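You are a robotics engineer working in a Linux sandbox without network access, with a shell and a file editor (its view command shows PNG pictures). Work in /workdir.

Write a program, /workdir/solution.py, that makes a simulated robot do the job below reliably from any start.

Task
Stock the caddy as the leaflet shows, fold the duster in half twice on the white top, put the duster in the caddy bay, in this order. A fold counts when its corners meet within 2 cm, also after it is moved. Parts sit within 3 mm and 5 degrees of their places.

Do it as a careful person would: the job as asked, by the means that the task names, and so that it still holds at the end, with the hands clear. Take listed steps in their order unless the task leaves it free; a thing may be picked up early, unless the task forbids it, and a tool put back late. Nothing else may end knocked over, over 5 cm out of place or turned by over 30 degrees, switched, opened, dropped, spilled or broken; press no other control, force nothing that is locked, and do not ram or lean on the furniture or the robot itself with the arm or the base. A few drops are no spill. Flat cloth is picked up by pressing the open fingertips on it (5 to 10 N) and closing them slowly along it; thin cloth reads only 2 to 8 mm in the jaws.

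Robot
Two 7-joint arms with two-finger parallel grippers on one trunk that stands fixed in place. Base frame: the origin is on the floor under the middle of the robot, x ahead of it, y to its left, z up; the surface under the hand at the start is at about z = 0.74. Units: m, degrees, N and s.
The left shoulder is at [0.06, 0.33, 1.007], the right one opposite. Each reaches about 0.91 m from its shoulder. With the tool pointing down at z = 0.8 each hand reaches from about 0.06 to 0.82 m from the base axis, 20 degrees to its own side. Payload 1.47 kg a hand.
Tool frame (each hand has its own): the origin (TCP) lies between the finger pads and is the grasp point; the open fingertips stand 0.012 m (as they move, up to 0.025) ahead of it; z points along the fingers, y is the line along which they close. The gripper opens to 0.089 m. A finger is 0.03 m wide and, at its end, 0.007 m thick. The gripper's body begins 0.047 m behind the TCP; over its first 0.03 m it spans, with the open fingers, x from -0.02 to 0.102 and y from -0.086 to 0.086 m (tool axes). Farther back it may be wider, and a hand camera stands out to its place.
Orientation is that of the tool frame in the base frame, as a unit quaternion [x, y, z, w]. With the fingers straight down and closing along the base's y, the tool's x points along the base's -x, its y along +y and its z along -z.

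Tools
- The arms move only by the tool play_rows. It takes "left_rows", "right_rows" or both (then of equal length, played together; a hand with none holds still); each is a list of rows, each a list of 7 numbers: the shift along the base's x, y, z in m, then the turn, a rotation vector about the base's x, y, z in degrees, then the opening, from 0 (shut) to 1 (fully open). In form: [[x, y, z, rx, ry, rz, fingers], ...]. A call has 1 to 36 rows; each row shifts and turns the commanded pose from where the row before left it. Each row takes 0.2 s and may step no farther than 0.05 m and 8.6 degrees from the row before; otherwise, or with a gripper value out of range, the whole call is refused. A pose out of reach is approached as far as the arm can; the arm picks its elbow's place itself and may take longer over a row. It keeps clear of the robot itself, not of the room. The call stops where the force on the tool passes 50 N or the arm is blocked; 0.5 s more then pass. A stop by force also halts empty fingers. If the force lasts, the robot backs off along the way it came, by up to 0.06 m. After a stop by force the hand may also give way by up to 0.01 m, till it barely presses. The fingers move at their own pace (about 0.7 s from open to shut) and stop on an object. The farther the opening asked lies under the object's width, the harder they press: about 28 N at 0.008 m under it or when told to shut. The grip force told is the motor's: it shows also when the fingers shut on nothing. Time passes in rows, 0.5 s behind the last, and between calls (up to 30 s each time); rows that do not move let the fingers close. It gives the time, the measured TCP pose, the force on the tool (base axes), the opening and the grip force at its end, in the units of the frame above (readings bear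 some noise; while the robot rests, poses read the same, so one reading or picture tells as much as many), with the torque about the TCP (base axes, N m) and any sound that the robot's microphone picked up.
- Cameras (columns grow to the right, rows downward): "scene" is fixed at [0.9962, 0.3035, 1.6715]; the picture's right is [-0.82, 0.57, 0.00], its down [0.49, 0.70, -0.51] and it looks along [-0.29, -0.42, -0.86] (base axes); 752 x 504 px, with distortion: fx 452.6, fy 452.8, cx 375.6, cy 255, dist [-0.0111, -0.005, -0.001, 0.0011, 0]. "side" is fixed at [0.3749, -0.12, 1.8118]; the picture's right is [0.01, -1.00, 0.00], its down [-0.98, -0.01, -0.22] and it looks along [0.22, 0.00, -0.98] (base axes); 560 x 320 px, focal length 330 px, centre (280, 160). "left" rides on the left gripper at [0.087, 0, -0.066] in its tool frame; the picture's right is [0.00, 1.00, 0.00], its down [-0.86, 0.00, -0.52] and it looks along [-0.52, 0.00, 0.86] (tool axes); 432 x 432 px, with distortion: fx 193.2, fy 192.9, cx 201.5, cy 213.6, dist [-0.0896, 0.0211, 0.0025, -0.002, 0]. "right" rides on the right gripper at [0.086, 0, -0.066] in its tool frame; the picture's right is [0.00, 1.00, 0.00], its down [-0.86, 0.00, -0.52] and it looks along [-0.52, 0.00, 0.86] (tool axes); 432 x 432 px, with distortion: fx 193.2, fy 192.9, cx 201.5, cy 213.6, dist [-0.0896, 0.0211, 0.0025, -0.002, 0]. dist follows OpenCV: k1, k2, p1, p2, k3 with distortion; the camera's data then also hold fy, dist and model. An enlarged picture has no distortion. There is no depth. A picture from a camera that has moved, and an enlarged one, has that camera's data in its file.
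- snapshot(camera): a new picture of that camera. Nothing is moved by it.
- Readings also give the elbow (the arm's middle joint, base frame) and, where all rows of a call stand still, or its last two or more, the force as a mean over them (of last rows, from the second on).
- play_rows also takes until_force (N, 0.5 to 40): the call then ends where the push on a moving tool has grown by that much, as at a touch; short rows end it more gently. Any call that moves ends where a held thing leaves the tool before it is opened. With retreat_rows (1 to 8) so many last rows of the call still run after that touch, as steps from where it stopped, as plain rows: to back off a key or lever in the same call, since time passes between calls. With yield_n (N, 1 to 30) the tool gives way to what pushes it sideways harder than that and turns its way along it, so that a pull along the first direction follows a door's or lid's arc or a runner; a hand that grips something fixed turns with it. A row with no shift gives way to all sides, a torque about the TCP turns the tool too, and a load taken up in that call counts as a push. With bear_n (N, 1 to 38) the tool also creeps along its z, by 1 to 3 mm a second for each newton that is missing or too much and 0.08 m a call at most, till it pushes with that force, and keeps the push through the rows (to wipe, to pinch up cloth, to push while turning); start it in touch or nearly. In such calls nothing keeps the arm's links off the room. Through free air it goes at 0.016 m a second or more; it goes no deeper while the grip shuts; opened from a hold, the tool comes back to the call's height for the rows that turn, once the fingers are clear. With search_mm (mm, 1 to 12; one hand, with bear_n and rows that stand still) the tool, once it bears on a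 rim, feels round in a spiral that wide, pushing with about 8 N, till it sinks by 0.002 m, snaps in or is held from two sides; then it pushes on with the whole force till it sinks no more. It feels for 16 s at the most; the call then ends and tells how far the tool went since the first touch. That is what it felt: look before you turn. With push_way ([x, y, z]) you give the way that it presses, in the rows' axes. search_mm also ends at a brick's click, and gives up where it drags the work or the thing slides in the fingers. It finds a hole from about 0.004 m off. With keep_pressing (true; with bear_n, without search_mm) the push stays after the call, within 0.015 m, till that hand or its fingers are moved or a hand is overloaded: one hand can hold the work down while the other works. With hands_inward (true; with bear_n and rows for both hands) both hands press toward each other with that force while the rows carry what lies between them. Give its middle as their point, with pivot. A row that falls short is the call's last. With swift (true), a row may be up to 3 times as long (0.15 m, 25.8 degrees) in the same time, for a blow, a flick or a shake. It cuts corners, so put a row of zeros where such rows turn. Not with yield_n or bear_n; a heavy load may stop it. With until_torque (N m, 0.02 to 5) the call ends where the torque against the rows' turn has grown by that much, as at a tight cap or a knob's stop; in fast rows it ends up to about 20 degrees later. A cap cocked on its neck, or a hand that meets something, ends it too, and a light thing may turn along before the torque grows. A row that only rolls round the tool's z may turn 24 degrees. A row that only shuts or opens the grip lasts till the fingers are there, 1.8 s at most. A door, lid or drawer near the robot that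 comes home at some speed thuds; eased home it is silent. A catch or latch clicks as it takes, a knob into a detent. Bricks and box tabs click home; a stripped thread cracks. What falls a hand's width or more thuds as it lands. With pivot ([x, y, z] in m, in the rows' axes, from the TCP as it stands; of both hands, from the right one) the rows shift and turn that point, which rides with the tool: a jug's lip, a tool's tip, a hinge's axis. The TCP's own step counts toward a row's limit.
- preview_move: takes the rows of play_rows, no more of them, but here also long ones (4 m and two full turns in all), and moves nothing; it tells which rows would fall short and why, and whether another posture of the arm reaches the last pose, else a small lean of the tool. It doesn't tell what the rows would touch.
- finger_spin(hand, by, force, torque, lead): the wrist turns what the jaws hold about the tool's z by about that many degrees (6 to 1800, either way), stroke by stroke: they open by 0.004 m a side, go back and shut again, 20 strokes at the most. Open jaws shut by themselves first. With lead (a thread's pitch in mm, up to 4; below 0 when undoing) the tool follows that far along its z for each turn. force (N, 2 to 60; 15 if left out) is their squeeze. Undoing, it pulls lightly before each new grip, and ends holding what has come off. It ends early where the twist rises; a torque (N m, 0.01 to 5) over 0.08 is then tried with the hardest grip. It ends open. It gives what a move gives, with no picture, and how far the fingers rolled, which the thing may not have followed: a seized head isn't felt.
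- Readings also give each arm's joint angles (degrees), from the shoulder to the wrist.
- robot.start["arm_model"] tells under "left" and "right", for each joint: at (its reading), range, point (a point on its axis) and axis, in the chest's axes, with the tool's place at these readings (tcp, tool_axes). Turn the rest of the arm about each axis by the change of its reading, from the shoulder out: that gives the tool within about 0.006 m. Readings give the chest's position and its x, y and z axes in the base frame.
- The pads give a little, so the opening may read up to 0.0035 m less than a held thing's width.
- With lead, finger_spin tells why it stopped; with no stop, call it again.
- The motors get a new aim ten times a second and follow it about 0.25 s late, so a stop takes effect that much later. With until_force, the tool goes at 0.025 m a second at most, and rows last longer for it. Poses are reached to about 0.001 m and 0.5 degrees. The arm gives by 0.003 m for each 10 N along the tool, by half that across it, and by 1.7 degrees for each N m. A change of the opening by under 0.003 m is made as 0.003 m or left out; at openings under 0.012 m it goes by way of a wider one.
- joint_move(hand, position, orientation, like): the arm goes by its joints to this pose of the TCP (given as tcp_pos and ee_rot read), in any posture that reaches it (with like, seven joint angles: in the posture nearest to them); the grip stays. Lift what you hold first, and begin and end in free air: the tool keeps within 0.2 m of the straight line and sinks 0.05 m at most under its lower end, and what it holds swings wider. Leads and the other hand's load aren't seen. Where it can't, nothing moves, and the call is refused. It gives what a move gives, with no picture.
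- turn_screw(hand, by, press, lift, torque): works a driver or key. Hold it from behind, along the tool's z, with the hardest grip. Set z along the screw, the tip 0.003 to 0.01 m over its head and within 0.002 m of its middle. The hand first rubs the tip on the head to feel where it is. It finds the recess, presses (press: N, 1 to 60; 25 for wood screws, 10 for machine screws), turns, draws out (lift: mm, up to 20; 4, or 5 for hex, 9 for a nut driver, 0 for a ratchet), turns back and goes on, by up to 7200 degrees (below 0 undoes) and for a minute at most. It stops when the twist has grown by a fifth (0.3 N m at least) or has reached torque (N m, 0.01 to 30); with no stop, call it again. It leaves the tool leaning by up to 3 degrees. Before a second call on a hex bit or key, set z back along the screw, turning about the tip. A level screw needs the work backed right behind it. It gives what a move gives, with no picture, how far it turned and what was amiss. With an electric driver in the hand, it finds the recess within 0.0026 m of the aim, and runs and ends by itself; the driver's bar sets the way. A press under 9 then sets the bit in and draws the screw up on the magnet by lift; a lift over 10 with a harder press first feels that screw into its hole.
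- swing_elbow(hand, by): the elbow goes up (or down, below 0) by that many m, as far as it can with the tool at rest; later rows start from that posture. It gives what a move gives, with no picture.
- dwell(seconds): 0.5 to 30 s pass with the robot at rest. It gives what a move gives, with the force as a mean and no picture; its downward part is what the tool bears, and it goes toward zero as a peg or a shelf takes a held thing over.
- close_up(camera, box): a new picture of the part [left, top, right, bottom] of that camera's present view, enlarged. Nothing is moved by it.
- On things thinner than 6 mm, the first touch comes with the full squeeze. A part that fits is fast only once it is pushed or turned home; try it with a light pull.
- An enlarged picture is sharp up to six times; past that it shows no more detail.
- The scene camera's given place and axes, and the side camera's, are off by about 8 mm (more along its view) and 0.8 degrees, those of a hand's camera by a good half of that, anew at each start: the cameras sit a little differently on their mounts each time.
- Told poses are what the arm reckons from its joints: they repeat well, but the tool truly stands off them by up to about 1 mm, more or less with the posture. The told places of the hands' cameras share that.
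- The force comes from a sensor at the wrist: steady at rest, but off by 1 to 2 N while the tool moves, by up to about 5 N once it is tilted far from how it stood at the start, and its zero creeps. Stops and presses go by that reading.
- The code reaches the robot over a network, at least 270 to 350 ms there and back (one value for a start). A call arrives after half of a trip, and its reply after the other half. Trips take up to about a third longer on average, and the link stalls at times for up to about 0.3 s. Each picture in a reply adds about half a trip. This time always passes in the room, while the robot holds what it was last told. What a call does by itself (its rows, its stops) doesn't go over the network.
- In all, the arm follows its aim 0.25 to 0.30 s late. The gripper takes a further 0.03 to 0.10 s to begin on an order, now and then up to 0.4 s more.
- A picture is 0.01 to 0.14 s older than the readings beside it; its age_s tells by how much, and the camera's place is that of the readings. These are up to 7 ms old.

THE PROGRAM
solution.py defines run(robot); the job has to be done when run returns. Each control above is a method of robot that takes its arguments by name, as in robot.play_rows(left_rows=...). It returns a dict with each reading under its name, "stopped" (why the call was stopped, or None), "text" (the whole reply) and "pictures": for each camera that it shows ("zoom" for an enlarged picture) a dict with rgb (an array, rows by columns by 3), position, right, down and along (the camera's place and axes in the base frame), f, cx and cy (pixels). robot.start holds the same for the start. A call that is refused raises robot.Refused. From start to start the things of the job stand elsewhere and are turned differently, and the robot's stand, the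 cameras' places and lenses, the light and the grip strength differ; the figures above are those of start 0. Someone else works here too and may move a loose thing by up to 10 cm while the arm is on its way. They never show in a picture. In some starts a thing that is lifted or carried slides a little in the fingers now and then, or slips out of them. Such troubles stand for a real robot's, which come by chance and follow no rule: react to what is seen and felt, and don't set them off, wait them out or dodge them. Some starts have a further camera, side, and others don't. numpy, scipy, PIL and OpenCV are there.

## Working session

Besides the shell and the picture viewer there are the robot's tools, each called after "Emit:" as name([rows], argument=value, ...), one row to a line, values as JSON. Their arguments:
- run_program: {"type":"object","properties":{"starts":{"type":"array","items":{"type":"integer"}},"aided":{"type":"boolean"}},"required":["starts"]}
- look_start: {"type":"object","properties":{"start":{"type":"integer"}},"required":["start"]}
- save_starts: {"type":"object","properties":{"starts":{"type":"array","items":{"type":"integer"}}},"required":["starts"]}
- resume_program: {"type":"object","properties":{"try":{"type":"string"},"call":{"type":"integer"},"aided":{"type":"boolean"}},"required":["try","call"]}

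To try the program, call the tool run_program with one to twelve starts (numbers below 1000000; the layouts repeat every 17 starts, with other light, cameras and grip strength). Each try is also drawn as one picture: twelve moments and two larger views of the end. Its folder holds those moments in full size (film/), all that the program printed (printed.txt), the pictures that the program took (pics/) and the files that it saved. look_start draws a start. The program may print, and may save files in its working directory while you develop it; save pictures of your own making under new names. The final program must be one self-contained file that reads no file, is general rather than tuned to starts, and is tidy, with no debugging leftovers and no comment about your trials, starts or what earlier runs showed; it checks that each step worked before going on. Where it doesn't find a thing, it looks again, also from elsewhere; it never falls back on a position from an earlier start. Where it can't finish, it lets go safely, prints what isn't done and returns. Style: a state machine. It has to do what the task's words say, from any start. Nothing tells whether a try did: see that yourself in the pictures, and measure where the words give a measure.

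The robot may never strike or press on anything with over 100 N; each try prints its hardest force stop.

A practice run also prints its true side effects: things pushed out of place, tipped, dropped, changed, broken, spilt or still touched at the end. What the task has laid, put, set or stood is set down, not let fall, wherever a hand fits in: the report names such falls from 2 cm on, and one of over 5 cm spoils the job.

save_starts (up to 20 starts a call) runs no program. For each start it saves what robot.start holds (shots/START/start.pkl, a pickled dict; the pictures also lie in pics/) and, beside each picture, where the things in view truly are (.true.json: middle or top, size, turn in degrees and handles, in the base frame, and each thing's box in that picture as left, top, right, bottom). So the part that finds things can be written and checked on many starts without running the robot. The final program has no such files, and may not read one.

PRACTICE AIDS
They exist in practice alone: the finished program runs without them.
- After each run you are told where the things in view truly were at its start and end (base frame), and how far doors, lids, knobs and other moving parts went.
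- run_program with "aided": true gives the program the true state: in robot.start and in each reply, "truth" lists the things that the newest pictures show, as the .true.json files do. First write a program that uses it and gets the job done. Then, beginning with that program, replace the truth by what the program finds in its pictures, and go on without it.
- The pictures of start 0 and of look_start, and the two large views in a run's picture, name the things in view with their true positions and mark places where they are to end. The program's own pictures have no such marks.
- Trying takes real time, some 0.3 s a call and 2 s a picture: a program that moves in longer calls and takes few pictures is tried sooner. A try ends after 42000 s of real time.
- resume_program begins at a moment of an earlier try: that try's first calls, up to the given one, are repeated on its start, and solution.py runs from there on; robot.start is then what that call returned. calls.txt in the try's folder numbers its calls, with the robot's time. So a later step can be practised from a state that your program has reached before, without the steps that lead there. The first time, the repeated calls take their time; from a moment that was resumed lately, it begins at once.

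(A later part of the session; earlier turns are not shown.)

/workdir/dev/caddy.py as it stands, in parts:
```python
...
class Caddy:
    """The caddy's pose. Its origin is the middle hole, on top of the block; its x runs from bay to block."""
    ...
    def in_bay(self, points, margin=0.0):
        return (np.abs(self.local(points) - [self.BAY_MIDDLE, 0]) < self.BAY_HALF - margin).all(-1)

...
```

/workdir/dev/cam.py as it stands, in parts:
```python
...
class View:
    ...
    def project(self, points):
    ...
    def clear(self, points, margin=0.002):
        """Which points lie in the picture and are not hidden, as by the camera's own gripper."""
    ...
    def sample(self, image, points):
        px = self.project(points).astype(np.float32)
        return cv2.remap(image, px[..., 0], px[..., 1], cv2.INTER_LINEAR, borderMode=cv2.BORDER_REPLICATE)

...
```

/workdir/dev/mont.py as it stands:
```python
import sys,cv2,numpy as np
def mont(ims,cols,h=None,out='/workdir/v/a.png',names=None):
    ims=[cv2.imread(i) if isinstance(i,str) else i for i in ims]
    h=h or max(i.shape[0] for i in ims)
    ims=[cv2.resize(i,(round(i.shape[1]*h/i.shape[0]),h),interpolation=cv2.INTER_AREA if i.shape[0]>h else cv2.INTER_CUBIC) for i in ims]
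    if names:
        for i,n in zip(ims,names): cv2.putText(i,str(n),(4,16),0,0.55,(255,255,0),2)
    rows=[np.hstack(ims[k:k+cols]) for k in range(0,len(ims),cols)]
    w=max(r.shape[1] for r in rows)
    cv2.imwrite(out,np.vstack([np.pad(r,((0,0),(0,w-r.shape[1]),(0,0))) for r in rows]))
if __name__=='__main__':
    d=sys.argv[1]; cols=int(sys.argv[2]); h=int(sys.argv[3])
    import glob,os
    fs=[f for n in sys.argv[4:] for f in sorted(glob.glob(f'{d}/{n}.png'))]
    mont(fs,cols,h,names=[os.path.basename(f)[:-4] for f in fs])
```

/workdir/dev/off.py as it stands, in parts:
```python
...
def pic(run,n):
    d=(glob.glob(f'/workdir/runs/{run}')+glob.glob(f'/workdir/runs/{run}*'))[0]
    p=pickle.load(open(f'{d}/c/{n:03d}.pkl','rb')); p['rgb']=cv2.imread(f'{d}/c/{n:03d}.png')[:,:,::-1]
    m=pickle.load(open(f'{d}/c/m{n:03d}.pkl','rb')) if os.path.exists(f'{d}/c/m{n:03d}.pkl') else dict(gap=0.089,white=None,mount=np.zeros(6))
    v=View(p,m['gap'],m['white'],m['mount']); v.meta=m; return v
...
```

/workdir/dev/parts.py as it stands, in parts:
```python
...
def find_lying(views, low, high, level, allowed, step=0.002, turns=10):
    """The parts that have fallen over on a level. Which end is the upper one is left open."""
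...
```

```bash
cd /workdir/dev; cat cam.py caddy.py; sed -n 1,226p parts.py | grep -n "^def \|^class \|^[A-Z]" ; cat off.py
```

```text
# ---------------------------------------------------------------- pictures

CAMERA_AT = np.array([0.0864, 0.0, -0.0662])
CAMERA_AXES = np.array([[0.0, -0.8558, -0.5173], [1.0, 0.0, 0.0], [0.0, -0.5173, 0.8558]])


def camera_pose(picture):
    u, _, vt = np.linalg.svd(np.column_stack([picture["right"], picture["down"], picture["along"]]))
    return np.array(picture["position"], float), u @ vt


def tool_pose(picture):
    """The pose of the tool whose camera took this picture."""
    centre, axes = camera_pose(picture)
    return centre - axes @ CAMERA_AXES.T @ CAMERA_AT, axes @ CAMERA_AXES.T


class View:
    """A hand camera's picture, with the geometry and the colour measures that go with it."""

    def __init__(self, picture, gap, white=None, mount=np.zeros(6)):
        self.rgb = np.ascontiguousarray(picture["rgb"])
        self.told = camera_pose(picture)
        self.K = np.array([[picture["f"], 0, picture["cx"]], [0, picture.get("fy", picture["f"]), picture["cy"]],
                           [0, 0, 1.0]])
        self.dist = np.array(picture.get("dist", np.zeros(5)), float)
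        self.gap = gap
        self.hidden = np.zeros(self.rgb.shape[:2], np.uint8)
        self.remount(mount)
        smooth = cv2.GaussianBlur(self.rgb.astype(np.float32), (0, 0), 0.8) + 2.0
        self.white = white_of(smooth) if white is None else white
        r, g, b = np.moveaxis(smooth / self.white.astype(np.float32), -1, 0)
        self.light = (r + g + b) / 3
        self.warm = (r - b) / (r + b)
        self.red = (r - g) / (r + g)
        self.yellow = (g - b) / (g + b) - self.red

    def remount(self, mount):
        """Corrects the told camera by a shift (m) and a turn (degrees) in its own axes."""
        self.centre = self.told[0] + self.told[1] @ mount[:3]
        self.axes = self.told[1] @ turn(mount[3:])

    def project(self, points):
        q = (np.asarray(points, float) - self.centre) @ self.axes
        depth = np.maximum(q[..., 2], 1e-4)
        x, y = q[..., 0] / depth, q[..., 1] / depth
        k1, k2, p1, p2, k3 = self.dist
        r2 = np.minimum(x * x + y * y, 4.0)
        s = 1 + r2 * (k1 + r2 * (k2 + r2 * k3))
        u = x * s + 2 * p1 * x * y + p2 * (r2 + 2 * x * x)
        v = y * s + p1 * (r2 + 2 * y * y) + 2 * p2 * x * y
        return np.stack([self.K[0, 0] * u + self.K[0, 2], self.K[1, 1] * v + self.K[1, 2]], -1)

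    def own_rays(self, pixels):
        px = np.asarray(pixels, float)
        stop = (cv2.TERM_CRITERIA_COUNT, 20, 0)
        xy = cv2.undistortPointsIter(px.reshape(-1, 1, 2), self.K, self.dist, None, None, stop).reshape(px.shape)
        return np.concatenate([xy, np.ones(px.shape[:-1] + (1,))], -1)

    def on_level(self, own_rays, z):
        d = own_rays @ self.axes.T
        return self.centre + d * ((z - self.centre[2]) / d[..., 2])[..., None]

    def hide(self, hulls):
        """From now on, what lies behind these convex things counts as not seen."""
        self.hidden[:] = 0
        for points in hulls:
            cv2.fillConvexPoly(self.hidden, cv2.convexHull(self.project(points).round().astype(np.int32)), 1)

    def clear(self, points, margin=0.002):
        """Which points lie in the picture and are not hidden, as by the camera's own gripper."""
        px = self.project(points)
        rows, columns = self.rgb.shape[:2]
        ok = (px[..., 0] > 1) & (px[..., 0] < columns - 2) & (px[..., 1] > 1) & (px[..., 1] < rows - 2)
        cells = np.where(ok[..., None], px, 0).round().astype(int)
        ok &= self.hidden[cells[..., 1], cells[..., 0]] == 0
        eye = CAMERA_AT + CAMERA_AXES @ ((self.centre - self.told[0]) @ self.told[1])
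        way = ((np.asarray(points) - self.centre) @ self.told[1] @ CAMERA_AXES.T).astype(np.float32)
        way[np.abs(way) < 1e-9] = 1e-9
        half, tip = self.gap / 2, tip_length(self.gap)
        boxes = [((-0.04, -0.058, -0.16), (0.034, 0.058, -0.041))]
        for s in (1, -1):
            boxes += [((-0.015, s * half, tip - 0.045), (0.015, s * (half + 0.007), tip)),
                      ((-0.016, s * half, tip - 0.06), (0.016, s * (half + 0.018), tip - 0.013)),
                      ((-0.017, s * half, tip - 0.1), (0.017, s * (half + 0.05), tip - 0.04))]
        for a, b in boxes:
            near = (np.minimum(a, b) - margin - eye).astype(np.float32) / way
            far = (np.maximum(a, b) + margin - eye).astype(np.float32) / way
            enter, leave = np.minimum(near, far).max(-1), np.maximum(near, far).min(-1)
            ok &= ~((enter < leave) & (enter < 1) & (leave > 0))
        return ok

    def sample(self, image, points):
        px = self.project(points).astype(np.float32)
        return cv2.remap(image, px[..., 0], px[..., 1], cv2.INTER_LINEAR, borderMode=cv2.BORDER_REPLICATE)

    def edges(self, image, points, normals, reach, width=0.0006):
        """Along each normal, the offset at which the image rises most steeply, and by how much."""
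        offsets = np.linspace(-reach, reach, 41)
        lines = points[:, None] + normals[:, None] * offsets[:, None]
        rise = self.sample(image, lines + normals[:, None] * width) - self.sample(image, lines - normals[:, None] * width)
        best = np.clip(rise.argmax(1), 1, 39)
        a, b, c = (rise[np.arange(len(best)), best + k] for k in (-1, 0, 1))
        found = offsets[best] + np.clip(0.5 * (a - c) / np.minimum(a - 2 * b + c, -1e-9), -1, 1) * reach / 20
        seen = (b >= a) & (b >= c) & self.clear(points + normals * (found[:, None] + 2 * width))
        return found, np.where(seen, b, 0.0)


def white_of(rgb):
    """The colour of the white top, which fills much of a picture taken from above."""
    px = rgb[:rgb.shape[0] // 2].reshape(-1, 3)
    px = px[(px.max(1) - px.min(1)) < 0.33 * px.max(1)]
    low, high = np.percentile(px.sum(1), [45, 85])
    return np.median(px[(px.sum(1) >= low) & (px.sum(1) <= high)], axis=0)


class Plan:
    """A raster over a level rectangle: rows run along x, columns along y."""

    def __init__(self, low, high, step):
        self.low, self.step = np.array(low[:2], float), step
        self.xy = np.stack(np.meshgrid(np.arange(low[0], high[0], step), np.arange(low[1], high[1], step),
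                                       indexing="ij"), -1)
        self.shape = self.xy.shape[:2]

    def at(self, z):
        return np.concatenate([self.xy, np.full(self.shape + (1,), z)], -1)

    def place(self, cells):
        return self.low + np.asarray(cells, float) * self.step

    def cell(self, places):
        return (np.asarray(places, float)[..., :2] - self.low) / self.step

    def mean(self, views, z, image_of):
        """The mean of the views' images on a level, and how many views see each cell."""
        level, (total, seen) = self.at(z), np.zeros((2,) + self.shape, np.float32)
        for view in views:
            ok = view.clear(level)
            total += ok * view.sample(image_of(view).astype(np.float32), level)
            seen += ok
        return total / np.maximum(seen, 1), seen

    def read(self, image, places):
        cells = self.cell(places)
        return ndimage.map_coordinates(image.astype(np.float32), np.moveaxis(cells, -1, 0), order=1, mode="nearest")


def spokes(count):
    angles = (np.arange(count) + 0.5) * 2 * math.pi / count
    return np.column_stack([np.cos(angles), np.sin(angles), np.zeros(count)])


# ---------------------------------------------------------------- the caddy

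def robust_fit(misfit, start, scale, prior, spread, tolerance):
    """Gauss-Newton fit that sets outliers aside and keeps near a prior. Gives the fit and its misfits."""
    x, scale = np.array(start, float), np.array(scale, float)
    for _ in range(5):
        r = misfit(x)
        J = np.column_stack([(misfit(x + d) - r) * 100 for d in np.diag(scale / 100)])
        w = 1 / np.sqrt(1 + (r / tolerance) ** 2) / tolerance
        A = np.vstack([J * w[:, None], np.diag(scale / spread)])
        x = x - scale * np.linalg.lstsq(A, np.concatenate([r * w, (x - prior) / spread]), rcond=None)[0]
    return x, misfit(x)


def solid(middle, top, radius=0.0, half=(0.0, 0.0), yaw=0.0):
    """An upright column on a rounded rectangle, as a row of numbers."""
    return [middle[0], middle[1], top, radius, half[0], half[1], math.radians(yaw)]


def offsets_from(solids, points):
    """For every solid and point, how far the point lies beside it and how far above it."""
    x, y, top, radius, a, b, yaw = np.asarray(solids).T[:, :, None]
    dx, dy = points[:, 0] - x, points[:, 1] - y
    along, across = np.abs(dx * np.cos(yaw) + dy * np.sin(yaw)), np.abs(dy * np.cos(yaw) - dx * np.sin(yaw))
    return np.hypot(np.maximum(along - a, 0), np.maximum(across - b, 0)) - radius, points[:, 2] - top


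def room_among(solids, points):
    """How far the nearest of the points stays from the solids."""
    return np.maximum(*offsets_from(solids, points)).min()


class Caddy:
    """The caddy's pose. Its origin is the middle hole, on top of the block; its x runs from bay to block."""

    BLOCK, WALL, FLOOR = 0.028, 0.036, 0.006
    FRONT, BACK, HALF = 0.0263, -0.319, 0.1247
    BAY_MIDDLE, BAY_HALF = -0.2075, np.array([0.1055, 0.119])
    PITCH, HOLE, PIN_ROW = 0.048, 0.014, -0.058

    def __init__(self, origin, yaw):
        self.origin, self.yaw = np.array(origin, float), yaw

    def world(self, points):
        return np.asarray(points, float) @ turn([0, 0, self.yaw]).T + self.origin

    def local(self, points):
        return (np.asarray(points, float)[..., :2] - self.origin[:2]) @ turn([0, 0, self.yaw])[:2, :2]

    def distance(self, points):
        """Level distance from the caddy's outline, zero within it."""
        q = self.local(points)
        ahead = np.maximum(np.maximum(q[..., 0] - self.FRONT, self.BACK - q[..., 0]), 0)
        return np.hypot(ahead, np.maximum(np.abs(q[..., 1]) - self.HALF, 0))

    def in_bay(self, points, margin=0.0):
        return (np.abs(self.local(points) - [self.BAY_MIDDLE, 0]) < self.BAY_HALF - margin).all(-1)

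    def on_block(self, points, margin=0.0):
        q = self.local(points)
        return ((q[..., 0] < self.FRONT - margin) & (q[..., 0] > self.BAY_MIDDLE + self.BAY_HALF[0] + margin)
                & (np.abs(q[..., 1]) < self.HALF - margin))

    def solids(self):
        """The block, the bay's four walls and the pins."""
        near, far, side = self.BAY_MIDDLE - self.BAY_HALF[0], self.BAY_MIDDLE + self.BAY_HALF[0], self.BAY_HALF[1]
        wall = self.WALL - self.BLOCK
        boxes = [(far, self.FRONT, -self.HALF, self.HALF, 0.0), (self.BACK, near, -self.HALF, self.HALF, wall),
                 (far, far + 0.006, -self.HALF, self.HALF, wall), (self.BACK, far, side, self.HALF, wall),
                 (self.BACK, far, -self.HALF, -side, wall)]
        return [solid(self.world([(a + b) / 2, (c + d) / 2, 0]), self.origin[2] + z, 0.0, ((b - a) / 2, (d - c) / 2), self.yaw)
                for a, b, c, d, z in boxes] + [solid(self.world([self.PIN_ROW, k * self.PITCH, 0]), self.origin[2] + 0.03, 0.005)
                                               for k in range(-2, 3)]

    @classmethod
    def outline(cls):
        """Points and normals of the block's edges: the rims of the holes, then the outer edges."""
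        ring = spokes(32)
        rims = np.concatenate([[0, k * cls.PITCH, 0] + cls.HOLE * ring for k in range(-2, 3)])
        outer = [([cls.FRONT, b, 0], [-1, 0, 0]) for b in np.linspace(-0.115, 0.115, 60)]
        outer += [([a, s * cls.HALF, 0], [0, -s, 0]) for a in np.linspace(-0.085, 0.02, 30) for s in (1, -1)]
        points = np.vstack([rims, [p for p, _ in outer]])
        normals = np.vstack([np.tile(ring, (5, 1)), [n for _, n in outer]])
        return points, normals, np.arange(len(points)) >= len(rims)


def find_caddy(views, top):
    """Matches the caddy's shape to the wood seen on the top, to within about a centimetre."""
    plan = Plan([0.25, -0.9], [1.25, 0.9], 0.004)
    wood, seen = plan.mean(views, top + Caddy.BLOCK, lambda view: np.clip((view.warm - 0.11) / 0.05, -1, 1))
    light, _ = plan.mean(views, top + Caddy.BLOCK, lambda view: view.light)
    dips = np.clip((cv2.medianBlur(cv2.blur(light, (9, 9)), 5) - light) / 0.08, 0, 1) * (seen > 0)
    patch = Plan([-0.24, -0.24], [0.24 + plan.step / 2] * 2, plan.step)
    middle = (Caddy.FRONT + Caddy.BACK) / 2
    best = (-np.inf, None)
    for yaw in range(-180, 180, 3):
        model = Caddy(-middle * heading(yaw), yaw)
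        away, q = model.distance(patch.xy), model.local(patch.xy)
        inside, rim = away == 0, (away > 0.004) & (away < 0.025)
        holes = (np.hypot(q[..., 0], wrap(q[..., 1], Caddy.PITCH)) < Caddy.HOLE) & inside
        shape = (0.5 * inside / inside.sum() - 0.5 * rim / rim.sum()).astype(np.float32)
        score = cv2.filter2D(wood, -1, shape, borderType=cv2.BORDER_CONSTANT)
        score += 0.25 * cv2.filter2D(dips, -1, (holes / holes.sum()).astype(np.float32))
        cell = np.unravel_index(score.argmax(), score.shape)
        if score[cell] > best[0]:
            best = (score[cell], Caddy(at_height(plan.place(cell), top + Caddy.BLOCK) + model.origin, yaw))
    return best[1] if best[0] > 0.6 else None


def fit_caddy(views, caddy, mount, calibrate=False, filled=(), reaches=(0.01, 0.005, 0.0025, 0.0015)):
    """Fits the block's edges in the views; with `calibrate` also its height and the camera's mount.

    Gives the caddy, the mount and the share of the visible edge points that fit."""
    points, normals, outer = Caddy.outline()
    wanted = outer | ~np.isin(np.round(points[:, 1] / Caddy.PITCH), filled)
    points, normals, outer = points[wanted], normals[wanted], outer[wanted]
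    x = np.r_[caddy.origin, caddy.yaw, mount]
    free = np.arange(10) if calibrate else np.array([0, 1, 3])
    prior = np.r_[x[:4], np.zeros(6)][free]
    scale = np.array([0.001] * 3 + [0.3] + [0.001] * 3 + [0.3] * 3)[free]
    spread = np.array([0.05, 0.05, 0.005, 10, 0.001, 0.001, 0.002, 0.1, 0.1, 0.1])[free]

    def placed(x):
        return Caddy(x[:3], x[3]).world(points), normals @ turn([0, 0, x[3]]).T

    def misfit(part):
        y = x.copy()
        y[free] = part
        P, N = placed(y)
        out = []
        for view, (ok, rays) in zip(views, found):
            view.remount(y[4:])
            out.append(((view.on_level(rays, y[2]) - P[ok]) * N[ok]).sum(1))
        return np.concatenate(out)

    for reach in reaches:
        P, N = placed(x)
        found, visible = [], 0
        for view in views:
            view.remount(x[4:])
            width = max(0.0006, reach / 8)
            offset, rise = np.where(outer, view.edges(view.warm, P, N, reach, width),
                                    view.edges(view.light, P, N, reach, width))
            usable = view.clear(P) & (~outer | (((view.centre - P) * N).sum(1) > 0))
            ok = usable & (rise > np.where(outer, 0.04, 0.02))
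            visible += usable.sum()
            found.append((ok, view.own_rays(view.project(P + N * offset[:, None]))[ok]))
        if sum(ok.sum() for ok, _ in found) < 30:
            return caddy, mount, 0.0
        x[free], rest = robust_fit(misfit, x[free], scale, prior, spread, reach / 5)
    return Caddy(x[:3], x[3]), x[4:], (np.abs(rest) < (0.001 if calibrate else 0.0006)).sum() / visible
5:Kind = collections.namedtuple("Kind", "name radius height grip_depth pin seats")
6:CAPACITOR = Kind("capacitor", 0.0133, 0.052, 0.021, -0.022, (2, 1, 0, -1, -2))
7:BEARING = Kind("bearing", 0.016, 0.010, 0.009, 0.018, (2, 1, 0))
8:BOBBIN = Kind("bobbin", 0.0153, 0.026, 0.022, 0.030, (-1, -2))
9:KINDS = (CAPACITOR, BEARING, BOBBIN)
10:SEAL = (0.0090, 0.0133)
13:class Part:
40:def rims_of(kind, view, foot, axis=UP, count=48):
53:def part_scores(kind, view, plan, foot_z):
88:def find_parts(views, low, high, foot_z, allowed, step=0.0015):
100:def apart(parts, rank=lambda part: part.score):
109:def find_lying(views, low, high, level, allowed, step=0.002, turns=10):
139:def fit_lying(part, view):
167:def verified(part, view):
177:def label_lean(part, view):
189:def fit_part(kind, view, foot, hinge=None, reaches=(0.004, 0.002, 0.001)):
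217:def find_front(views, top):
import sys,pickle,glob,os,json
for _f in ['base','cam','caddy','parts','cloth']:
    if os.path.exists(f'/workdir/dev/{_f}.py'): exec(open(f'/workdir/dev/{_f}.py').read())
sys.path.insert(0,'/workdir/dev')
from mont import mont
np.set_printoptions(precision=4, suppress=True, linewidth=200)
def load(f,side='right',white=None,mount=np.zeros(6)):
    d=pickle.load(open(f,'rb')); v=View(d['pic'],d['state'][side+'_finger_gap'],white,mount); v.state=d['state']; return v
def grid(im,x0,y0,res,step,sx=1,sy=1):
    im=im.copy()
    for k in range(-200,200):
        u=int(round((k*step-x0)*sx/res)); v=int(round((k*step-y0)*sy/res))
        if 0<=u<im.shape[1]:
            im[:,u]=im[:,u]*0.6+np.array([0,255,255])*0.4; cv2.putText(im,'%g'%round(k*step*1000),(u+2,10),0,0.35,(255,0,0),1)
        if 0<=v<im.shape[0]:
            im[v]=im[v]*0.6+np.array([0,255,255])*0.4; cv2.putText(im,'%g'%round(k*step*1000),(2,v-2),0,0.35,(255,0,0),1)
    return im
def gray(a,lo,hi): return cv2.cvtColor(np.clip((a-lo)/(hi-lo)*255,0,255).astype(np.uint8),cv2.COLOR_GRAY2BGR)
def pic(run,n):
    d=(glob.glob(f'/workdir/runs/{run}')+glob.glob(f'/workdir/runs/{run}*'))[0]
    p=pickle.load(open(f'{d}/c/{n:03d}.pkl','rb')); p['rgb']=cv2.imread(f'{d}/c/{n:03d}.png')[:,:,::-1]
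    m=pickle.load(open(f'{d}/c/m{n:03d}.pkl','rb')) if os.path.exists(f'{d}/c/m{n:03d}.pkl') else dict(gap=0.089,white=None,mount=np.zeros(6))
    v=View(p,m['gap'],m['white'],m['mount']); v.meta=m; return v
def note(*a): pass
```

```bash
cd /workdir/dev; sed -n 13,52p parts.py; sed -n 189,216p parts.py; cat mk go r1.py res.py; ./ll 045_start41 "." | sed -n '/capacitor/,$p' | grep -v "play_\| t[0-9]\|pic" | sed -n '22,60p' | cut -c1-230
```

```text
class Part:
    """A round part, known by the middle of its lower end and by its axis."""

    def __init__(self, kind, foot, axis=UP, score=1.0):
        self.kind, self.foot, self.axis, self.score = kind, np.asarray(foot, float), np.asarray(axis, float), score
        self.middle = self.foot + self.axis * kind.height / 2
        self.lying = abs(self.axis[2]) < 0.5
        self.level = self.foot[2] - kind.radius * self.lying

    def moved(self, shift, twist):
        return Part(self.kind, shift + twist @ self.foot, twist @ self.axis, self.score)

    def reversed(self):
        return Part(self.kind, 2 * self.middle - self.foot, -self.axis, self.score)

    def hull(self, margin=0.0):
        across = unit(np.cross(self.axis, UP if self.lying else heading(0)))
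        ring = spokes(16)[:, :2] @ [across, np.cross(self.axis, across)] * (self.kind.radius + margin)
        return np.vstack([self.middle + ring + s * (self.kind.height / 2 + margin) * self.axis for s in (1, -1)])

    def solid(self):
        if self.lying:
            return solid(self.middle, self.middle[2] + self.kind.radius, 0.0, (self.kind.height / 2, self.kind.radius),
                         bearing_of(self.axis))
        return solid(self.foot, self.foot[2] + self.kind.height, self.kind.radius)


def rims_of(kind, view, foot, axis=UP, count=48):
    """Points and normals of the edges by which a part is known, and the image that rises along the normals."""
    ring = spokes(count) @ turn(np.degrees(np.cross(UP, axis))).T
    top = foot + kind.height * axis
    if kind is BEARING:
        return np.vstack([top + SEAL[1] * ring, top + SEAL[0] * ring]), np.vstack([ring, -ring]), view.light
    facing = ring @ (view.centre - foot) > kind.radius
    points = np.where(facing[:, None], foot, top) + kind.radius * ring
    if kind is BOBBIN:
        return points, -ring, view.red
    return points, ring, view.light


def fit_part(kind, view, foot, hinge=None, reaches=(0.004, 0.002, 0.001)):
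    """Fits a part's edges. One that is held, across `hinge`, may also have sunk or tipped in the fingers.

    Gives its foot, its axis and the share of the visible edge points that fit."""
    held = hinge is not None
    x = np.r_[foot, 0.0]
    prior = x.copy()
    spread = np.array([0.02, 0.02, 0.002 if held else 1e-6, 2.0 if held else 1e-4])

    def axis_of(x):
        return turn(hinge * x[3]) @ UP if held else UP

    def misfit(y):
        moved = (P[ok] - x[:3]) @ (turn(hinge * (y[3] - x[3])).T if held else np.eye(3)) + y[:3]
        depth = ((moved - view.centre) @ axis_of(y)) / (rays @ axis_of(y))
        return ((view.centre + rays * depth[:, None] - moved) * N[ok]).sum(1)

    for reach in reaches:
        P, N, image = rims_of(kind, view, x[:3], axis_of(x))
        offset, rise = view.edges(image, P, N, reach, max(0.0004, reach / 5))
        ok = rise > 0.015
        if ok.sum() < 12:
            return foot, UP, 0.0
        rays = view.own_rays(view.project(P + N * offset[:, None]))[ok] @ view.axes.T
        x, rest = robust_fit(misfit, x, [0.001, 0.001, 0.001, 1.0], prior, spread, reach / 5)
    return x[:3], axis_of(x), (np.abs(rest) < 0.0005).sum() / max(view.clear(P + N * 0.001).sum(), 24)


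#!/bin/bash
cd /workdir/dev; cat "$@" > ../solution.py; python3 -m py_compile ../solution.py && date
#!/bin/bash
# go start call STATE limit
cd /workdir/dev; echo "RESUME = ($1, $2, '$3'); LIMIT = ${4:-8}; AGAIN = ${5:-0}" > r0.py
./mk base.py cam.py caddy.py parts.py rig.py stock.py cloth.py fold.py main.py dbg.py res.py r0.py r1.py

_note = note
def note(*a):
    if a and a[0] in ('lifted', 'hanging', 'over bay', 'stretched', 'outline', 'tail') and DBG.get('truth'):
        rig = DBG['rig']
        if a[0] in ('lifted', 'hanging', 'over bay', 'stretched'):
            rig.call('snapshot', camera='scene')
        d = duster()
        if d:
            c = np.array(d['own_corners']); D = sorted(round(1e3 * math.dist(p, q)) for p, q in itertools.combinations(c, 2))
            a = a + ('TRUE', D) + ((np.round(c, 3).tolist(),) if a[0] != 'outline' else ())
    _note(*a)
_init = Folder.__init__
def init(self, bench):
    _init(self, bench); self.dice = np.random.default_rng(int(bench.rig.lens['right']['rgb'].sum()) + int(bench.rig.state['time_s']))
Folder.__init__ = init
import random
def variant(name, values):
    v = random.SystemRandom().choice(values); note('VARIANT', name, v); return v
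def corners_meet(self, box, *corners):
    f = self.folder
    for ahead, aside in corners:
        a, b = ahead * heading(box.yaw), aside * f.out * heading(box.yaw + 90)
        corner = box.middle + a * box.size[0] / 2 + b * box.size[1] / 2
        for way, steep in ((a + b, 38), (a + b, 6))[:1 if corner[0] > 0.74 else 2]:
            try:
                f.corner_view(corner, bearing_of(way), steep)
                note('CORNER', self.state.name, corner[:2].round(4).tolist(), round(bearing_of(a + b), 1), round(bearing_of(way)), steep)
            except Trouble as t:
                note('cornerfail', t)
    f.bench.park(f.other)
    c = np.array(duster()['own_corners']); D = sorted(1e3 * math.dist(p, q) for p, q in itertools.combinations(c, 2))
    return (D[1] if len(corners) == 2 else D[-1]) < 32
Job.corners_meet = corners_meet
_check_bay = Job.check_bay
def check_bay(self):
    nxt = _check_bay(self)
    if nxt is State.DONE:
        note('SUCCESS'); print('in bay', self.rig.state['time_s'])
        if AGAIN and self.openings < self.OPENINGS - 3: self.lays = 9; return State.OPEN_OUT
    return nxt
Job.check_bay = check_bay
def run(robot):
    import glob
    job = Job.__new__(Job)
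    if robot.start.get('time_s', 0) > 1:
        start, first, state = RESUME
        DBG['first'] = first
        rig, b = resumed(robot, start); DBG['cloth'] = False; DBG['rig'] = rig
        b.front = (0.4965, 0.0)
        job.rig, job.bench, job.stocker, job.folder = rig, b, Stocker(b), Folder(b)
        job.state = State[state]; job.setbacks = job.openings = job.repeats = job.lays = 0; job.by_edge = False
    else:
        pickle.dump(dict(robot.start), open('start.pkl', 'wb'))
        job = Job(robot)
    job.OPENINGS = LIMIT
    try:
        job.run()
    except Exception:
        note(traceback.format_exc()); print('CRASH')

def resumed(robot, start=3):
    class R: pass
    old = isinstance(start, int)
    R.start = pickle.load(open(f'/workdir/shots/{start}/start.pkl' if old else f'/workdir/runs/{start}/start.pkl', 'rb'))
    rig = Rig(R); rig.robot = robot; rig.state.update(robot.start)
    for s in SIDES: rig.asked[s] = rig.gap(s) if rig.gap(s) > 0.015 else 0.0
    b = Bench(rig)
    d = f'/workdir/runs/041_start{start}' if old else f'/workdir/runs/{start}'
    m = [x for x in (pickle.load(open(f, 'rb')) for f in sorted(glob.glob(d + '/c/m*.pkl'))[-6:]) if x['side'] == 'right'][-1]
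    rig.mount['right'], rig.white['right'] = m['mount'], m['white']
    b.caddy = Caddy([0.857, -0.375, 0.768], 0.0); b.front = (0.5, 0.0)
    b.seated = {(k, i) for k in KINDS for i in k.seats}
    DBG['cloth'] = True; DBG['truth'] = robot.start.get('truth'); DBG['call'] = DBG.get('first', 188)
    return rig, b
import glob
def own():
    return np.array(duster()['own_corners'])
def pinch(rig, side, xy, yaw, lean=0, gap=0.05, top=0.74):
    ax = tool_axes(yaw, lean)
    rig.travel(side, at_height(xy, top + 0.10), ax, gap, 0.93)
    rig.go(side, (at_height(xy, top + 0.04),))
    rig.go(side, (at_height(xy, top + 0.005),), until_force=4)
    rig.go(side, (None, None, 0.0), least=8, bear_n=6)
def side_look(rig, side, target, yaw, dist=0.4, lean=110):
    rig.travel(side, *aim_pose(np.array(target), dist, yaw, lean), None, 0.95)
    return rig.look(side)
def fwd(axes, deg): return turn([0, -deg, 0]) @ axes
def touch_tcp(xy, ax, gap, top=0.74):
    tip = tip_length(gap)
    lean = abs(ax[2, 0])
    off = ax @ [-0.014 * np.sign(ax[2, 0]) * min(1, lean / 0.2), 0, tip]
    return at_height(xy, top) - off
def pinch2(rig, gap=0.04, rows=6, force=6, **spots):
    goal = {s: (touch_tcp(xy, ax, gap), ax) for s, (xy, ax) in spots.items()}
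    for s, (p, ax) in goal.items():
        rig.travel(s, p + 0.07 * UP, ax, gap, 0.93)
    for s, (p, ax) in goal.items():
        rig.go(s, (p + 0.012 * UP,))
        rig.go(s, (p - 0.01 * UP,), until_force=4)
        rig.go(s, (None, None, 0.0), least=rows, bear_n=force, push_way=[0, 0, -1])
        rig.grip(s, 0.0)
        rig.go(s, (rig.pos(s) + 0.006 * UP,))
def top_view(rig, b, side='right', at=(0.67, 0.0)):
    rig.travel(side, *eye_pose([at[0] - 0.03, at[1], 1.08], 0), FULL_GAP, 0.95); rig.look(side, around([at[0], at[1], 0.74], 0.27))
def pinch3(rig, side, corner, along, across, ax, gap=0.028, inset=0.008, depth=0.016, rows=5, force=6):
    """closes along `along` (pointing into the cloth); inner finger stays."""
    lean = abs(ax[2, 0]) > 0.05
    mid = corner + (inset + gap / 2) * along + across * (depth - (0.006 if lean else 0.015))
    p = touch_tcp(mid, ax, gap)
    rig.travel(side, p + 0.07 * UP, ax, gap, 0.93)
    rig.go(side, (p + 0.012 * UP,))
    rig.go(side, (p - 0.01 * UP,), until_force=4)
    rig.go(side, (rig.pos(side) + along * gap / 2, None, 0.0), least=rows, bear_n=force, push_way=[0, 0, -1])
    rig.go(side, (rig.pos(side) + 0.008 * UP,), settle=2)
def dirs(i, j, k):
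    c = own(); return c[i], unit(at_height(c[j] - c[i], 0)), unit(at_height(c[k] - c[i], 0))
def pinch4(rig, side, corner, along, across, ax, gap=0.036, inset=0.005, depth=0.022, force=6, keep=0.5):
    lean = abs(ax[2, 0]) > 0.05
    mid = corner + (inset + gap / 2) * along + across * (depth - (0.006 if lean else 0.015))
    p = touch_tcp(mid, ax, gap)
    rig.travel(side, p + 0.07 * UP, ax, gap, 0.93)
    rig.go(side, (p + 0.012 * UP,))
    rig.go(side, (p - 0.01 * UP,), until_force=4)
    rig.go(side, (rig.pos(side) + along * (gap - 0.013) * keep, None, 0.013), least=3, bear_n=force, push_way=[0, 0, -1])
    rig.go(side, (None, None, 0.0), bear_n=force, push_way=[0, 0, -1])
    rig.go(side, (rig.pos(side) + 0.008 * UP,))
def both(rig, y, *way, mid=0.03, **kw):
    return rig.move(left=[([x, mid + y, z], fwd(tool_axes(90, 0), l)) for x, z, l in way], right=[([x, mid - y, z], fwd(tool_axes(-90, 0), l)) for x, z, l in way], **kw)
def pinch5(rig, gap=0.044, force=8, **spots):
    goal = {s: (touch_tcp(xy, ax, gap), ax) for s, (xy, ax) in spots.items()}
    for s, (p, ax) in goal.items():
        rig.travel(s, p + 0.07 * UP, ax, gap, 0.93)
    rig.move(**{s: [(p + 0.008 * UP, ax)] for s, (p, ax) in goal.items()}, speed=0.1)
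    rig.move(**{s: [(None,)] for s in goal}, least=3, bear_n=force, push_way=[0, 0, -1])
    rig.move(**{s: [(None, None, 0.0)] for s in goal}, least=5, bear_n=force, push_way=[0, 0, -1])
    rig.move(**{s: [(rig.pos(s) + 0.008 * UP,)] for s in goal}, settle=2)
def pair(mid, psi, half, lean=0, sl=0, sr=0):
    e = heading(psi + 90); F = turn(-lean * e); mid = np.array(mid, float)
    return (mid + half * e, F @ tool_axes(psi + 90, sl)), (mid - half * e, F @ tool_axes(psi - 90, sr))
def duo(rig, *poses, **kw):
    return rig.move(left=[p[0] for p in poses], right=[p[1] for p in poses], **kw)
def release(rig, gap=0.04, sides=SIDES):
    rig.move(**{s: [(None, None, gap)] for s in sides}, least=4)
    rig.move(**{s: [(rig.pos(s) + 0.08 * UP,)] for s in sides})
def tips(mid, psi, half, lean=0, sl=0, sr=0):
    return tuple((p - 0.022 * a[:, 2], a) for p, a in pair(mid, psi, half, lean, sl, sr))
def gaps(rig, tag, psi=0, cam='scene'):
    rig.call('snapshot', camera=cam); c = own(); B = np.array([heading(psi), heading(psi + 90), UP])
    note('GAP', tag, np.round(1e3 * B @ (c[0] - c[1])).astype(int), np.round(1e3 * B @ (c[3] - c[2])).astype(int), np.round(c.mean(0), 3), round(1e3 * math.dist(c[0], c[3])), round(1e3 * math.dist(c[1], c[2])))
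def prev(rig, tag, **goal):
    rows = {s + '_rows': [[*map(float, p - rig.pos(s)), *map(float, turn_between(rig.axes(s), a)), 0.5]] for s, (p, a) in goal.items()}
    try: t = rig.robot.preview_move(**rows)['text']
    except Exception as e: t = 'REF ' + str(e)
    DBG['call'] += 1
    note('PREV', tag, t[:230].replace('\n', ' '))
def four(rig, tag, cam='scene', box=None):
    rig.call('close_up', camera=cam, box=box) if box else rig.call('snapshot', camera=cam)
    c = own(); m = c.mean(0)
    note('FOUR', tag, np.round(m, 3), np.round(1e3 * (c - m)).astype(int).tolist(), 'max', round(1e3 * max(math.dist(a, b) for a in c for b in c)), duster()['lies_open'])
def back_off(rig, sides=SIDES, gap=0.02):
    rig.move(**{s: [(None, None, gap)] for s in sides}, least=3)
    rig.move(**{s: [(rig.pos(s) - 0.06 * rig.axes(s)[:, 2],), (rig.pos(s) - 0.06 * rig.axes(s)[:, 2] + 0.06 * UP,)] for s in sides}, speed=0.08)
 # last look [ .333 .009 -. ] .812
 # caddy [ .856 -.374 .767] -.203 .799
 # held [ .247 -.209 -.523] [ .009 -. 1. ] 1.0
 # left .0 [ .080 -.658 -.521] [.1 .7 .8]
 # STATE STOCK 139.5
 # close look [('capacitor',[.597,-.069,.765],np.False_,1.0),('bobbin',[.573,-.011,.752],np.False_,.65),('capacitor',[.578,-.122,.765],np.False_,.54),('bearing',[.647,-.136,.744],np.False_,1
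 # last look [-.003 -.031 -. ] .833
 # caddy [ .856 -.375 .767] -.185 .862
 # held [ .325 -.252 -.393] [ .008 -. 1. ] 1.0
 # left .0 [-.106 .150 -.083] [.2 .6 .6]
 # STATE STOCK 168.4
 # close look [('capacitor',[.561,-.217,.765],np.False_,.88),('capacitor',[.570,-.158,.765],np.False_,.31),('capacitor',[.557,-.227,.753],79,.31)]
 # last look [ .080 -.273 -. ] .666
 # TROUBLE something slipped out of the fingers
 # caddy [ .855 -.374 .767] .056 .652
 # survey (np.float64(.494),np.float64(.0)) 113 [('bearing',[.576,-.139,.745],np.False_,1.0),('bearing',[.648,-.136,.745],np.False_,1.0),('bearing',[.699,-.052,.745],np.False_,1.0),('bobbin'
 # STATE STOCK 204.8
 # survey (np.float64(.494),np.float64(.0)) 154 [('bearing',[.699,-.051,.745],np.False_,1.0),('bobbin',[.573,-.012,.753],np.False_,1.0),('bobbin',[.705,-.163,.753],np.False_,1.0),('bearing',
 # STATE STOCK 231.2
 # survey (np.float64(.494),np.float64(.0)) 152 [('bearing',[.699,-.051,.745],np.False_,1.0),('bobbin',[.573,-.011,.753],np.False_,1.0),('bobbin',[.705,-.163,.753],np.False_,1.0),('bearing',
 # STATE STOCK 284.1
 # survey (np.float64(.494),np.float64(.0)) 152 [('bearing',[.699,-.051,.745],np.False_,1.0),('bobbin',[.573,-.012,.753],np.False_,1.0),('bobbin',[.705,-.163,.753],np.False_,1.0),('bearing',
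 # STATE STOCK 336.1
 # survey (np.float64(.494),np.float64(.0)) 152 [('bearing',[.577,-.138,.745],np.False_,1.0),('bearing',[.699,-.051,.745],np.False_,1.0),('bobbin',[.573,-.012,.753],np.False_,1.0),('bobbin',
 # STATE STOCK 385.3
 # survey (np.float64(.494),np.float64(.0)) 154 [('bearing',[.699,-.051,.745],np.False_,1.0),('bobbin',[.573,-.012,.753],np.False_,1.0),('bobbin',[.705,-.163,.753],np.False_,1.0),('bearing',
 # STATE STOCK 436.0
 # survey (np.float64(.494),np.float64(.0)) 152 [('bearing',[.699,-.051,.745],np.False_,1.0),('bobbin',[.573,-.012,.753],np.False_,1.0),('bobbin',[.705,-.163,.753],np.False_,1.0),('bearing',
 # STATE STOCK 484.1
 # survey (np.float64(.494),np.float64(.0)) 153 [('bearing',[.699,-.051,.745],np.False_,1.0),('bobbin',[.573,-.012,.753],np.False_,1.0),('bobbin',[.705,-.163,.753],np.False_,1.0),('bearing',
 # STATE STOCK 532.1
 # survey (np.float64(.494),np.float64(.0)) 155 [('bearing',[.699,-.051,.745],np.False_,1.0),('bobbin',[.573,-.012,.753],np.False_,1.0),('bobbin',[.705,-.163,.753],np.False_,1.0),('bearing',
 # STATE STOCK 579.5
 # survey (np.float64(.494),np.float64(.0)) 156 [('bearing',[.576,-.138,.745],np.False_,1.0),('bearing',[.648,-.136,.745],np.False_,1.0),('bearing',[.699,-.051,.745],np.False_,1.0),('bobbin'
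 # STATE STOCK 626.0
 # survey (np.float64(.494),np.float64(.0)) 153 [('bearing',[.699,-.051,.745],np.False_,1.0),('bobbin',[.573,-.012,.753],np.False_,1.0),('bobbin',[.705,-.163,.753],np.False_,1.0),('bearing',
 # STATE STOCK 677.3
 # survey (np.float64(.494),np.float64(.0)) 153 [('bearing',[.577,-.138,.745],np.False_,1.0),('bearing',[.699,-.051,.745],np.False_,1.0),('bobbin',[.573,-.012,.753],np.False_,1.0),('bobbin',
 # STATE STOCK 725.5
```

```bash
cd /workdir/dev; sed -n 53,188p parts.py; ./ll 045_start41 "." | grep -A32 "TROUBLE something slipped" | grep -E "pic|survey|STATE" | cut -c1-60 | tr '\n' ';'
```

```text
def part_scores(kind, view, plan, foot_z):
    """For every cell of the plan, how much of the rim of a part standing there shows as an edge."""
    image = view.red if kind is BOBBIN else np.log(view.light)
    full = 0.08 if kind is BOBBIN else 0.2
    levels = []
    for z in (foot_z, foot_z + kind.height):
        flat = view.sample(image, plan.at(z))
        levels.append((flat, view.clear(plan.at(z)[::3, ::3], 0.004).repeat(3, 0).repeat(3, 1)[:len(flat), :flat.shape[1]]))

    def shifted(array, offset):
        move = np.float32([[1, 0, offset[1] / plan.step], [0, 1, offset[0] / plan.step]])
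        return cv2.warpAffine(array.astype(np.float32), move, plan.shape[::-1], flags=cv2.INTER_LINEAR | cv2.WARP_INVERSE_MAP)

    def rise(level, way, outer, inner):
        flat, clear = levels[level]
        return np.clip((shifted(flat, way * outer) - shifted(flat, way * inner)) / full, -1, 1), shifted(clear, way * outer)

    total, seen = np.zeros((2,) + plan.shape, np.float32)
    ring = spokes(16)[:, :2]
    for way in ring:
        if kind is BEARING:
            (a, ok), (b, _) = rise(1, way, 0.0146, 0.0111), rise(1, way, 0.0075, 0.0111)
            value = (a + b) / 2
        else:
            facing = (view.centre[:2] - plan.xy) @ way > kind.radius
            radii = (kind.radius + 0.002, kind.radius - 0.002)[::-1 if kind is BOBBIN else 1]
            value, ok = np.where(facing, rise(0, way, *radii), rise(1, way, *radii))
        total += value * ok / len(ring)
        seen += ok / len(ring)
    flat = levels[1][0] if kind is BOBBIN else view.sample(view.warm, plan.at(foot_z + kind.height))
    tint = cv2.blur(flat, (int(0.018 / plan.step),) * 2)
    total *= (tint > 0.17) if kind is BOBBIN else (np.abs(tint) < 0.12)
    return total, seen


def find_parts(views, low, high, foot_z, allowed, step=0.0015):
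    """The parts that stand upright on a level, best first."""
    plan = Plan(low, high, step)
    found = []
    for kind in KINDS:
        total, seen = np.sum([part_scores(kind, view, plan, foot_z) for view in views], axis=0)
        score = total / np.maximum(seen, 0.9) * allowed(plan.xy)
        peaks = (score > 0.55) & (score == ndimage.maximum_filter(score, 9))
        found += [Part(kind, at_height(plan.place(cell), foot_z), UP, score[tuple(cell)]) for cell in np.argwhere(peaks)]
    return apart(found)


def apart(parts, rank=lambda part: part.score):
    """Of the finds that overlap, the best."""
    kept = []
    for part in sorted(parts, key=rank, reverse=True):
        if all(np.linalg.norm((part.middle - other.middle)[:2]) > 0.024 for other in kept):
            kept.append(part)
    return kept


def find_lying(views, low, high, level, allowed, step=0.002, turns=10):
    """The parts that have fallen over on a level. Which end is the upper one is left open."""
    plan, found = Plan(low, high, step), []
    cells = math.ceil(0.036 / step)
    patch = np.stack(np.mgrid[-cells:cells + 1, -cells:cells + 1], -1) * step
    for kind in (CAPACITOR, BOBBIN):
        z, half = level + kind.radius, kind.height / 2
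        image, seen = plan.mean(views, z, lambda view: view.red / 0.1 if kind is BOBBIN else -np.log(view.light) / 0.25)
        image = image[tuple(ndimage.distance_transform_edt(seen == 0, return_distances=False, return_indices=True))]
        tint = cv2.blur(plan.mean(views, z, lambda view: view.red if kind is BOBBIN else view.warm)[0], (int(0.016 / step),) * 2)
        yaws, scores = range(-90, 90, turns), []
        for yaw in yaws:
            along, across = np.moveaxis(patch @ turn([0, 0, yaw])[:2, :2], -1, 0)
            waist = np.maximum(0.004 - np.abs(along), 0) * (kind is BOBBIN)
            sides = [(s * along - half, np.abs(across) < kind.radius - 0.002) for s in (1, -1)]
            sides += [(s * across + waist - kind.radius, np.abs(along - a * half) < half / 3)
                      for s in (1, -1) for a in (-0.6, 0.0, 0.6)]
            total = 0.0
            for (out, span), share in zip(sides, [0.2] * 2 + [0.1] * 6):
                inner, outer = (span * np.maximum(1 - np.abs(out + s * 1.5 * step) / (1.5 * step), 0) for s in (1, -1))
                edge = (inner / inner.sum() - outer / outer.sum()).astype(np.float32)
                total = total + share * np.tanh(cv2.filter2D(image, -1, edge))
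            scores.append(total)
        score = np.max(scores, axis=0) * allowed(plan.xy) * (seen > 0) * (tint > 0.2 if kind is BOBBIN else np.abs(tint) < 0.08)
        for cell in map(tuple, np.argwhere((score > 0.55) & (score == ndimage.maximum_filter(score, 9)))):
            axis = heading(yaws[np.argmax([s[cell] for s in scores])])
            found.append(Part(kind, at_height(plan.place(cell), z) - axis * half, axis, score[cell]))
    return apart(found)


def fit_lying(part, view):
    """Fits a lying part's outline. Gives the part, scored by the share of its visible edge points that fit."""
    kind = part.kind
    image = -view.red if kind is BOBBIN else view.light
    spans = np.linspace(0.5, 0.9, 6) if kind is BOBBIN else np.linspace(0.1, 0.9, 6)
    for reach in (0.005, 0.0025, 0.0012):
        sight = view.centre - part.middle
        across = unit(np.cross(part.axis, sight))
        facing = np.cross(across, part.axis)
        edge = [(part.middle + a * t * kind.height / 2 * part.axis + s * kind.radius * across, s * across)
                for t in spans for a in (1, -1) for s in (1, -1)]
        for s, angle in itertools.product((1, -1), np.radians(np.linspace(-55, 55, 12))):
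            rim = (kind.radius - 0.0007) * (math.cos(angle) * facing + math.sin(angle) * across)
            edge.append((part.middle + s * kind.height / 2 * part.axis + rim * np.sign(kind.height / 2 - s * sight @ part.axis),
                         s * part.axis))
        P, N = np.moveaxis(np.array(edge), 1, 0)
        offset, rise = view.edges(image, P, N, reach, max(0.0004, reach / 5))
        ok = rise > 0.015
        if ok.sum() < 12:
            return Part(kind, part.foot, part.axis, 0.0)
        effect = np.column_stack([N[:, :2], np.cross(P - part.middle, N)[:, 2]])[ok]
        x, rest = robust_fit(lambda x: effect @ x - offset[ok], np.zeros(3), [0.001, 0.001, 0.02], np.zeros(3),
                             np.array([0.02, 0.02, 1.0]), reach / 5)
        twist = turn([0, 0, math.degrees(x[2])])
        part = part.moved(part.middle + [x[0], x[1], 0] - twist @ part.middle, twist)
    return Part(kind, part.foot, part.axis, (np.abs(rest) < 0.0006).sum() / max(view.clear(P + N * 0.001).sum(), 24))


def verified(part, view):
    """A rough find fitted to a close view and scored by how well it fits."""
    if not part.lying:
        foot, _, share = fit_part(part.kind, view, part.foot)
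        return Part(part.kind, foot, UP, share)
    axes = [turn([0, 0, yaw]) @ part.axis for yaw in ((0, 90) if part.kind is BOBBIN else (0,))]
    return max((fit_lying(Part(part.kind, part.middle - axis * part.kind.height / 2, axis), view) for axis in axes),
               key=lambda p: p.score)


def label_lean(part, view):
    """The area of a lying capacitor's print toward its `axis` end, less that toward its foot, in square mm."""
    along, angles = np.linspace(-0.013, 0.013, 79), np.radians(np.arange(-150, 151, 1.5))
    normals = np.outer(np.cos(angles), UP) + np.outer(np.sin(angles), np.cross(part.axis, UP))
    points = part.middle + part.kind.radius * normals[:, None] + along[:, None] * part.axis
    facing = normals @ unit(view.centre - part.middle) > 0.3
    light, warm = view.sample(view.light, points), view.sample(view.warm, points)
    ground = np.percentile(light, 30, axis=1)[:, None]
    ink = (light > 1.4 * ground) & (warm > 0.05) & (ground < 0.4) & view.clear(points) & facing[:, None]
    return (ink * np.sign(along)).sum() * 0.116


112 pic right ;114 pic right ;116 pic right ;118 pic right ; # survey (np.float64(.494),np.float64(.0)) 113 [('bearing',; # STATE STOCK 204.8;120 pic right ;122 pic right ;124 pic right ;126 pic right ;128 pic right ;130 pic right ;132 pic right ;134 pic right ; # survey (np.float64(.494),np.float64(.0)) 154 [('bearing',; # STATE STOCK 231.2;
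```

```bash
cd /workdir/dev; cat > t10.py <<'E'
from off import *
vs=[pic('045_start41',n) for n in (120,122,124,126,128,130,132,134)]
c=Caddy([.8555,-.3745,.7675],0.05)
print([t for t in vs[-1].meta['truth'] if 'capac' in t['name']][-1:])
f=find_lying(vs,[.5,-.6],[.9,-.2],.7395+.006,lambda xy:c.in_bay(xy,.008))
print([(p.kind.name,p.middle,p.score) for p in f])
ims=[]
for v in (vs[0],vs[3],vs[5],vs[6],vs[7]):
    u=v.project(np.array([.719,-.346,.759])).astype(int)
    im=cv2.copyMakeBorder(v.rgb[:,:,::-1],60,60,60,60,cv2.BORDER_CONSTANT)[max(u[1],0):max(u[1],0)+120,max(u[0],0):max(u[0],0)+120]
    if im.size: ims.append(cv2.resize(im,(300,300)))
    q=np.array([[[.719,-.346,.759],[.65,-.4,.746]]]); print(v.sample(v.warm,q),v.sample(v.light,q),v.clear(q))
cv2.imwrite('../v/a.png',np.hstack(ims))
E
python3 t10.py
```

```text
[{'name': 'spare capacitor', 'centre': [0.857, -0.375, 0.772], 'size': [0.027, 0.027, 0.052], 'yaw': -127.0, 'tilt': 0, 'foot_top_z': [0.746, 0.798]}]
[('capacitor', array([ 0.714 , -0.338 ,  0.7588]), np.float32(0.56454325))]
[[0.0507 0.1655]] [[0.3475 0.5776]] [[ True  True]]
[[-0.0064 -0.0115]] [[1.145  1.1485]] [[False False]]
[[0.0684 0.1947]] [[0.5398 0.5281]] [[ True  True]]
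[[-0.0322  0.2443]] [[0.4438 0.5327]] [[ True  True]]
[[0.0621 0.244 ]] [[0.5159 0.498 ]] [[ True  True]]
```

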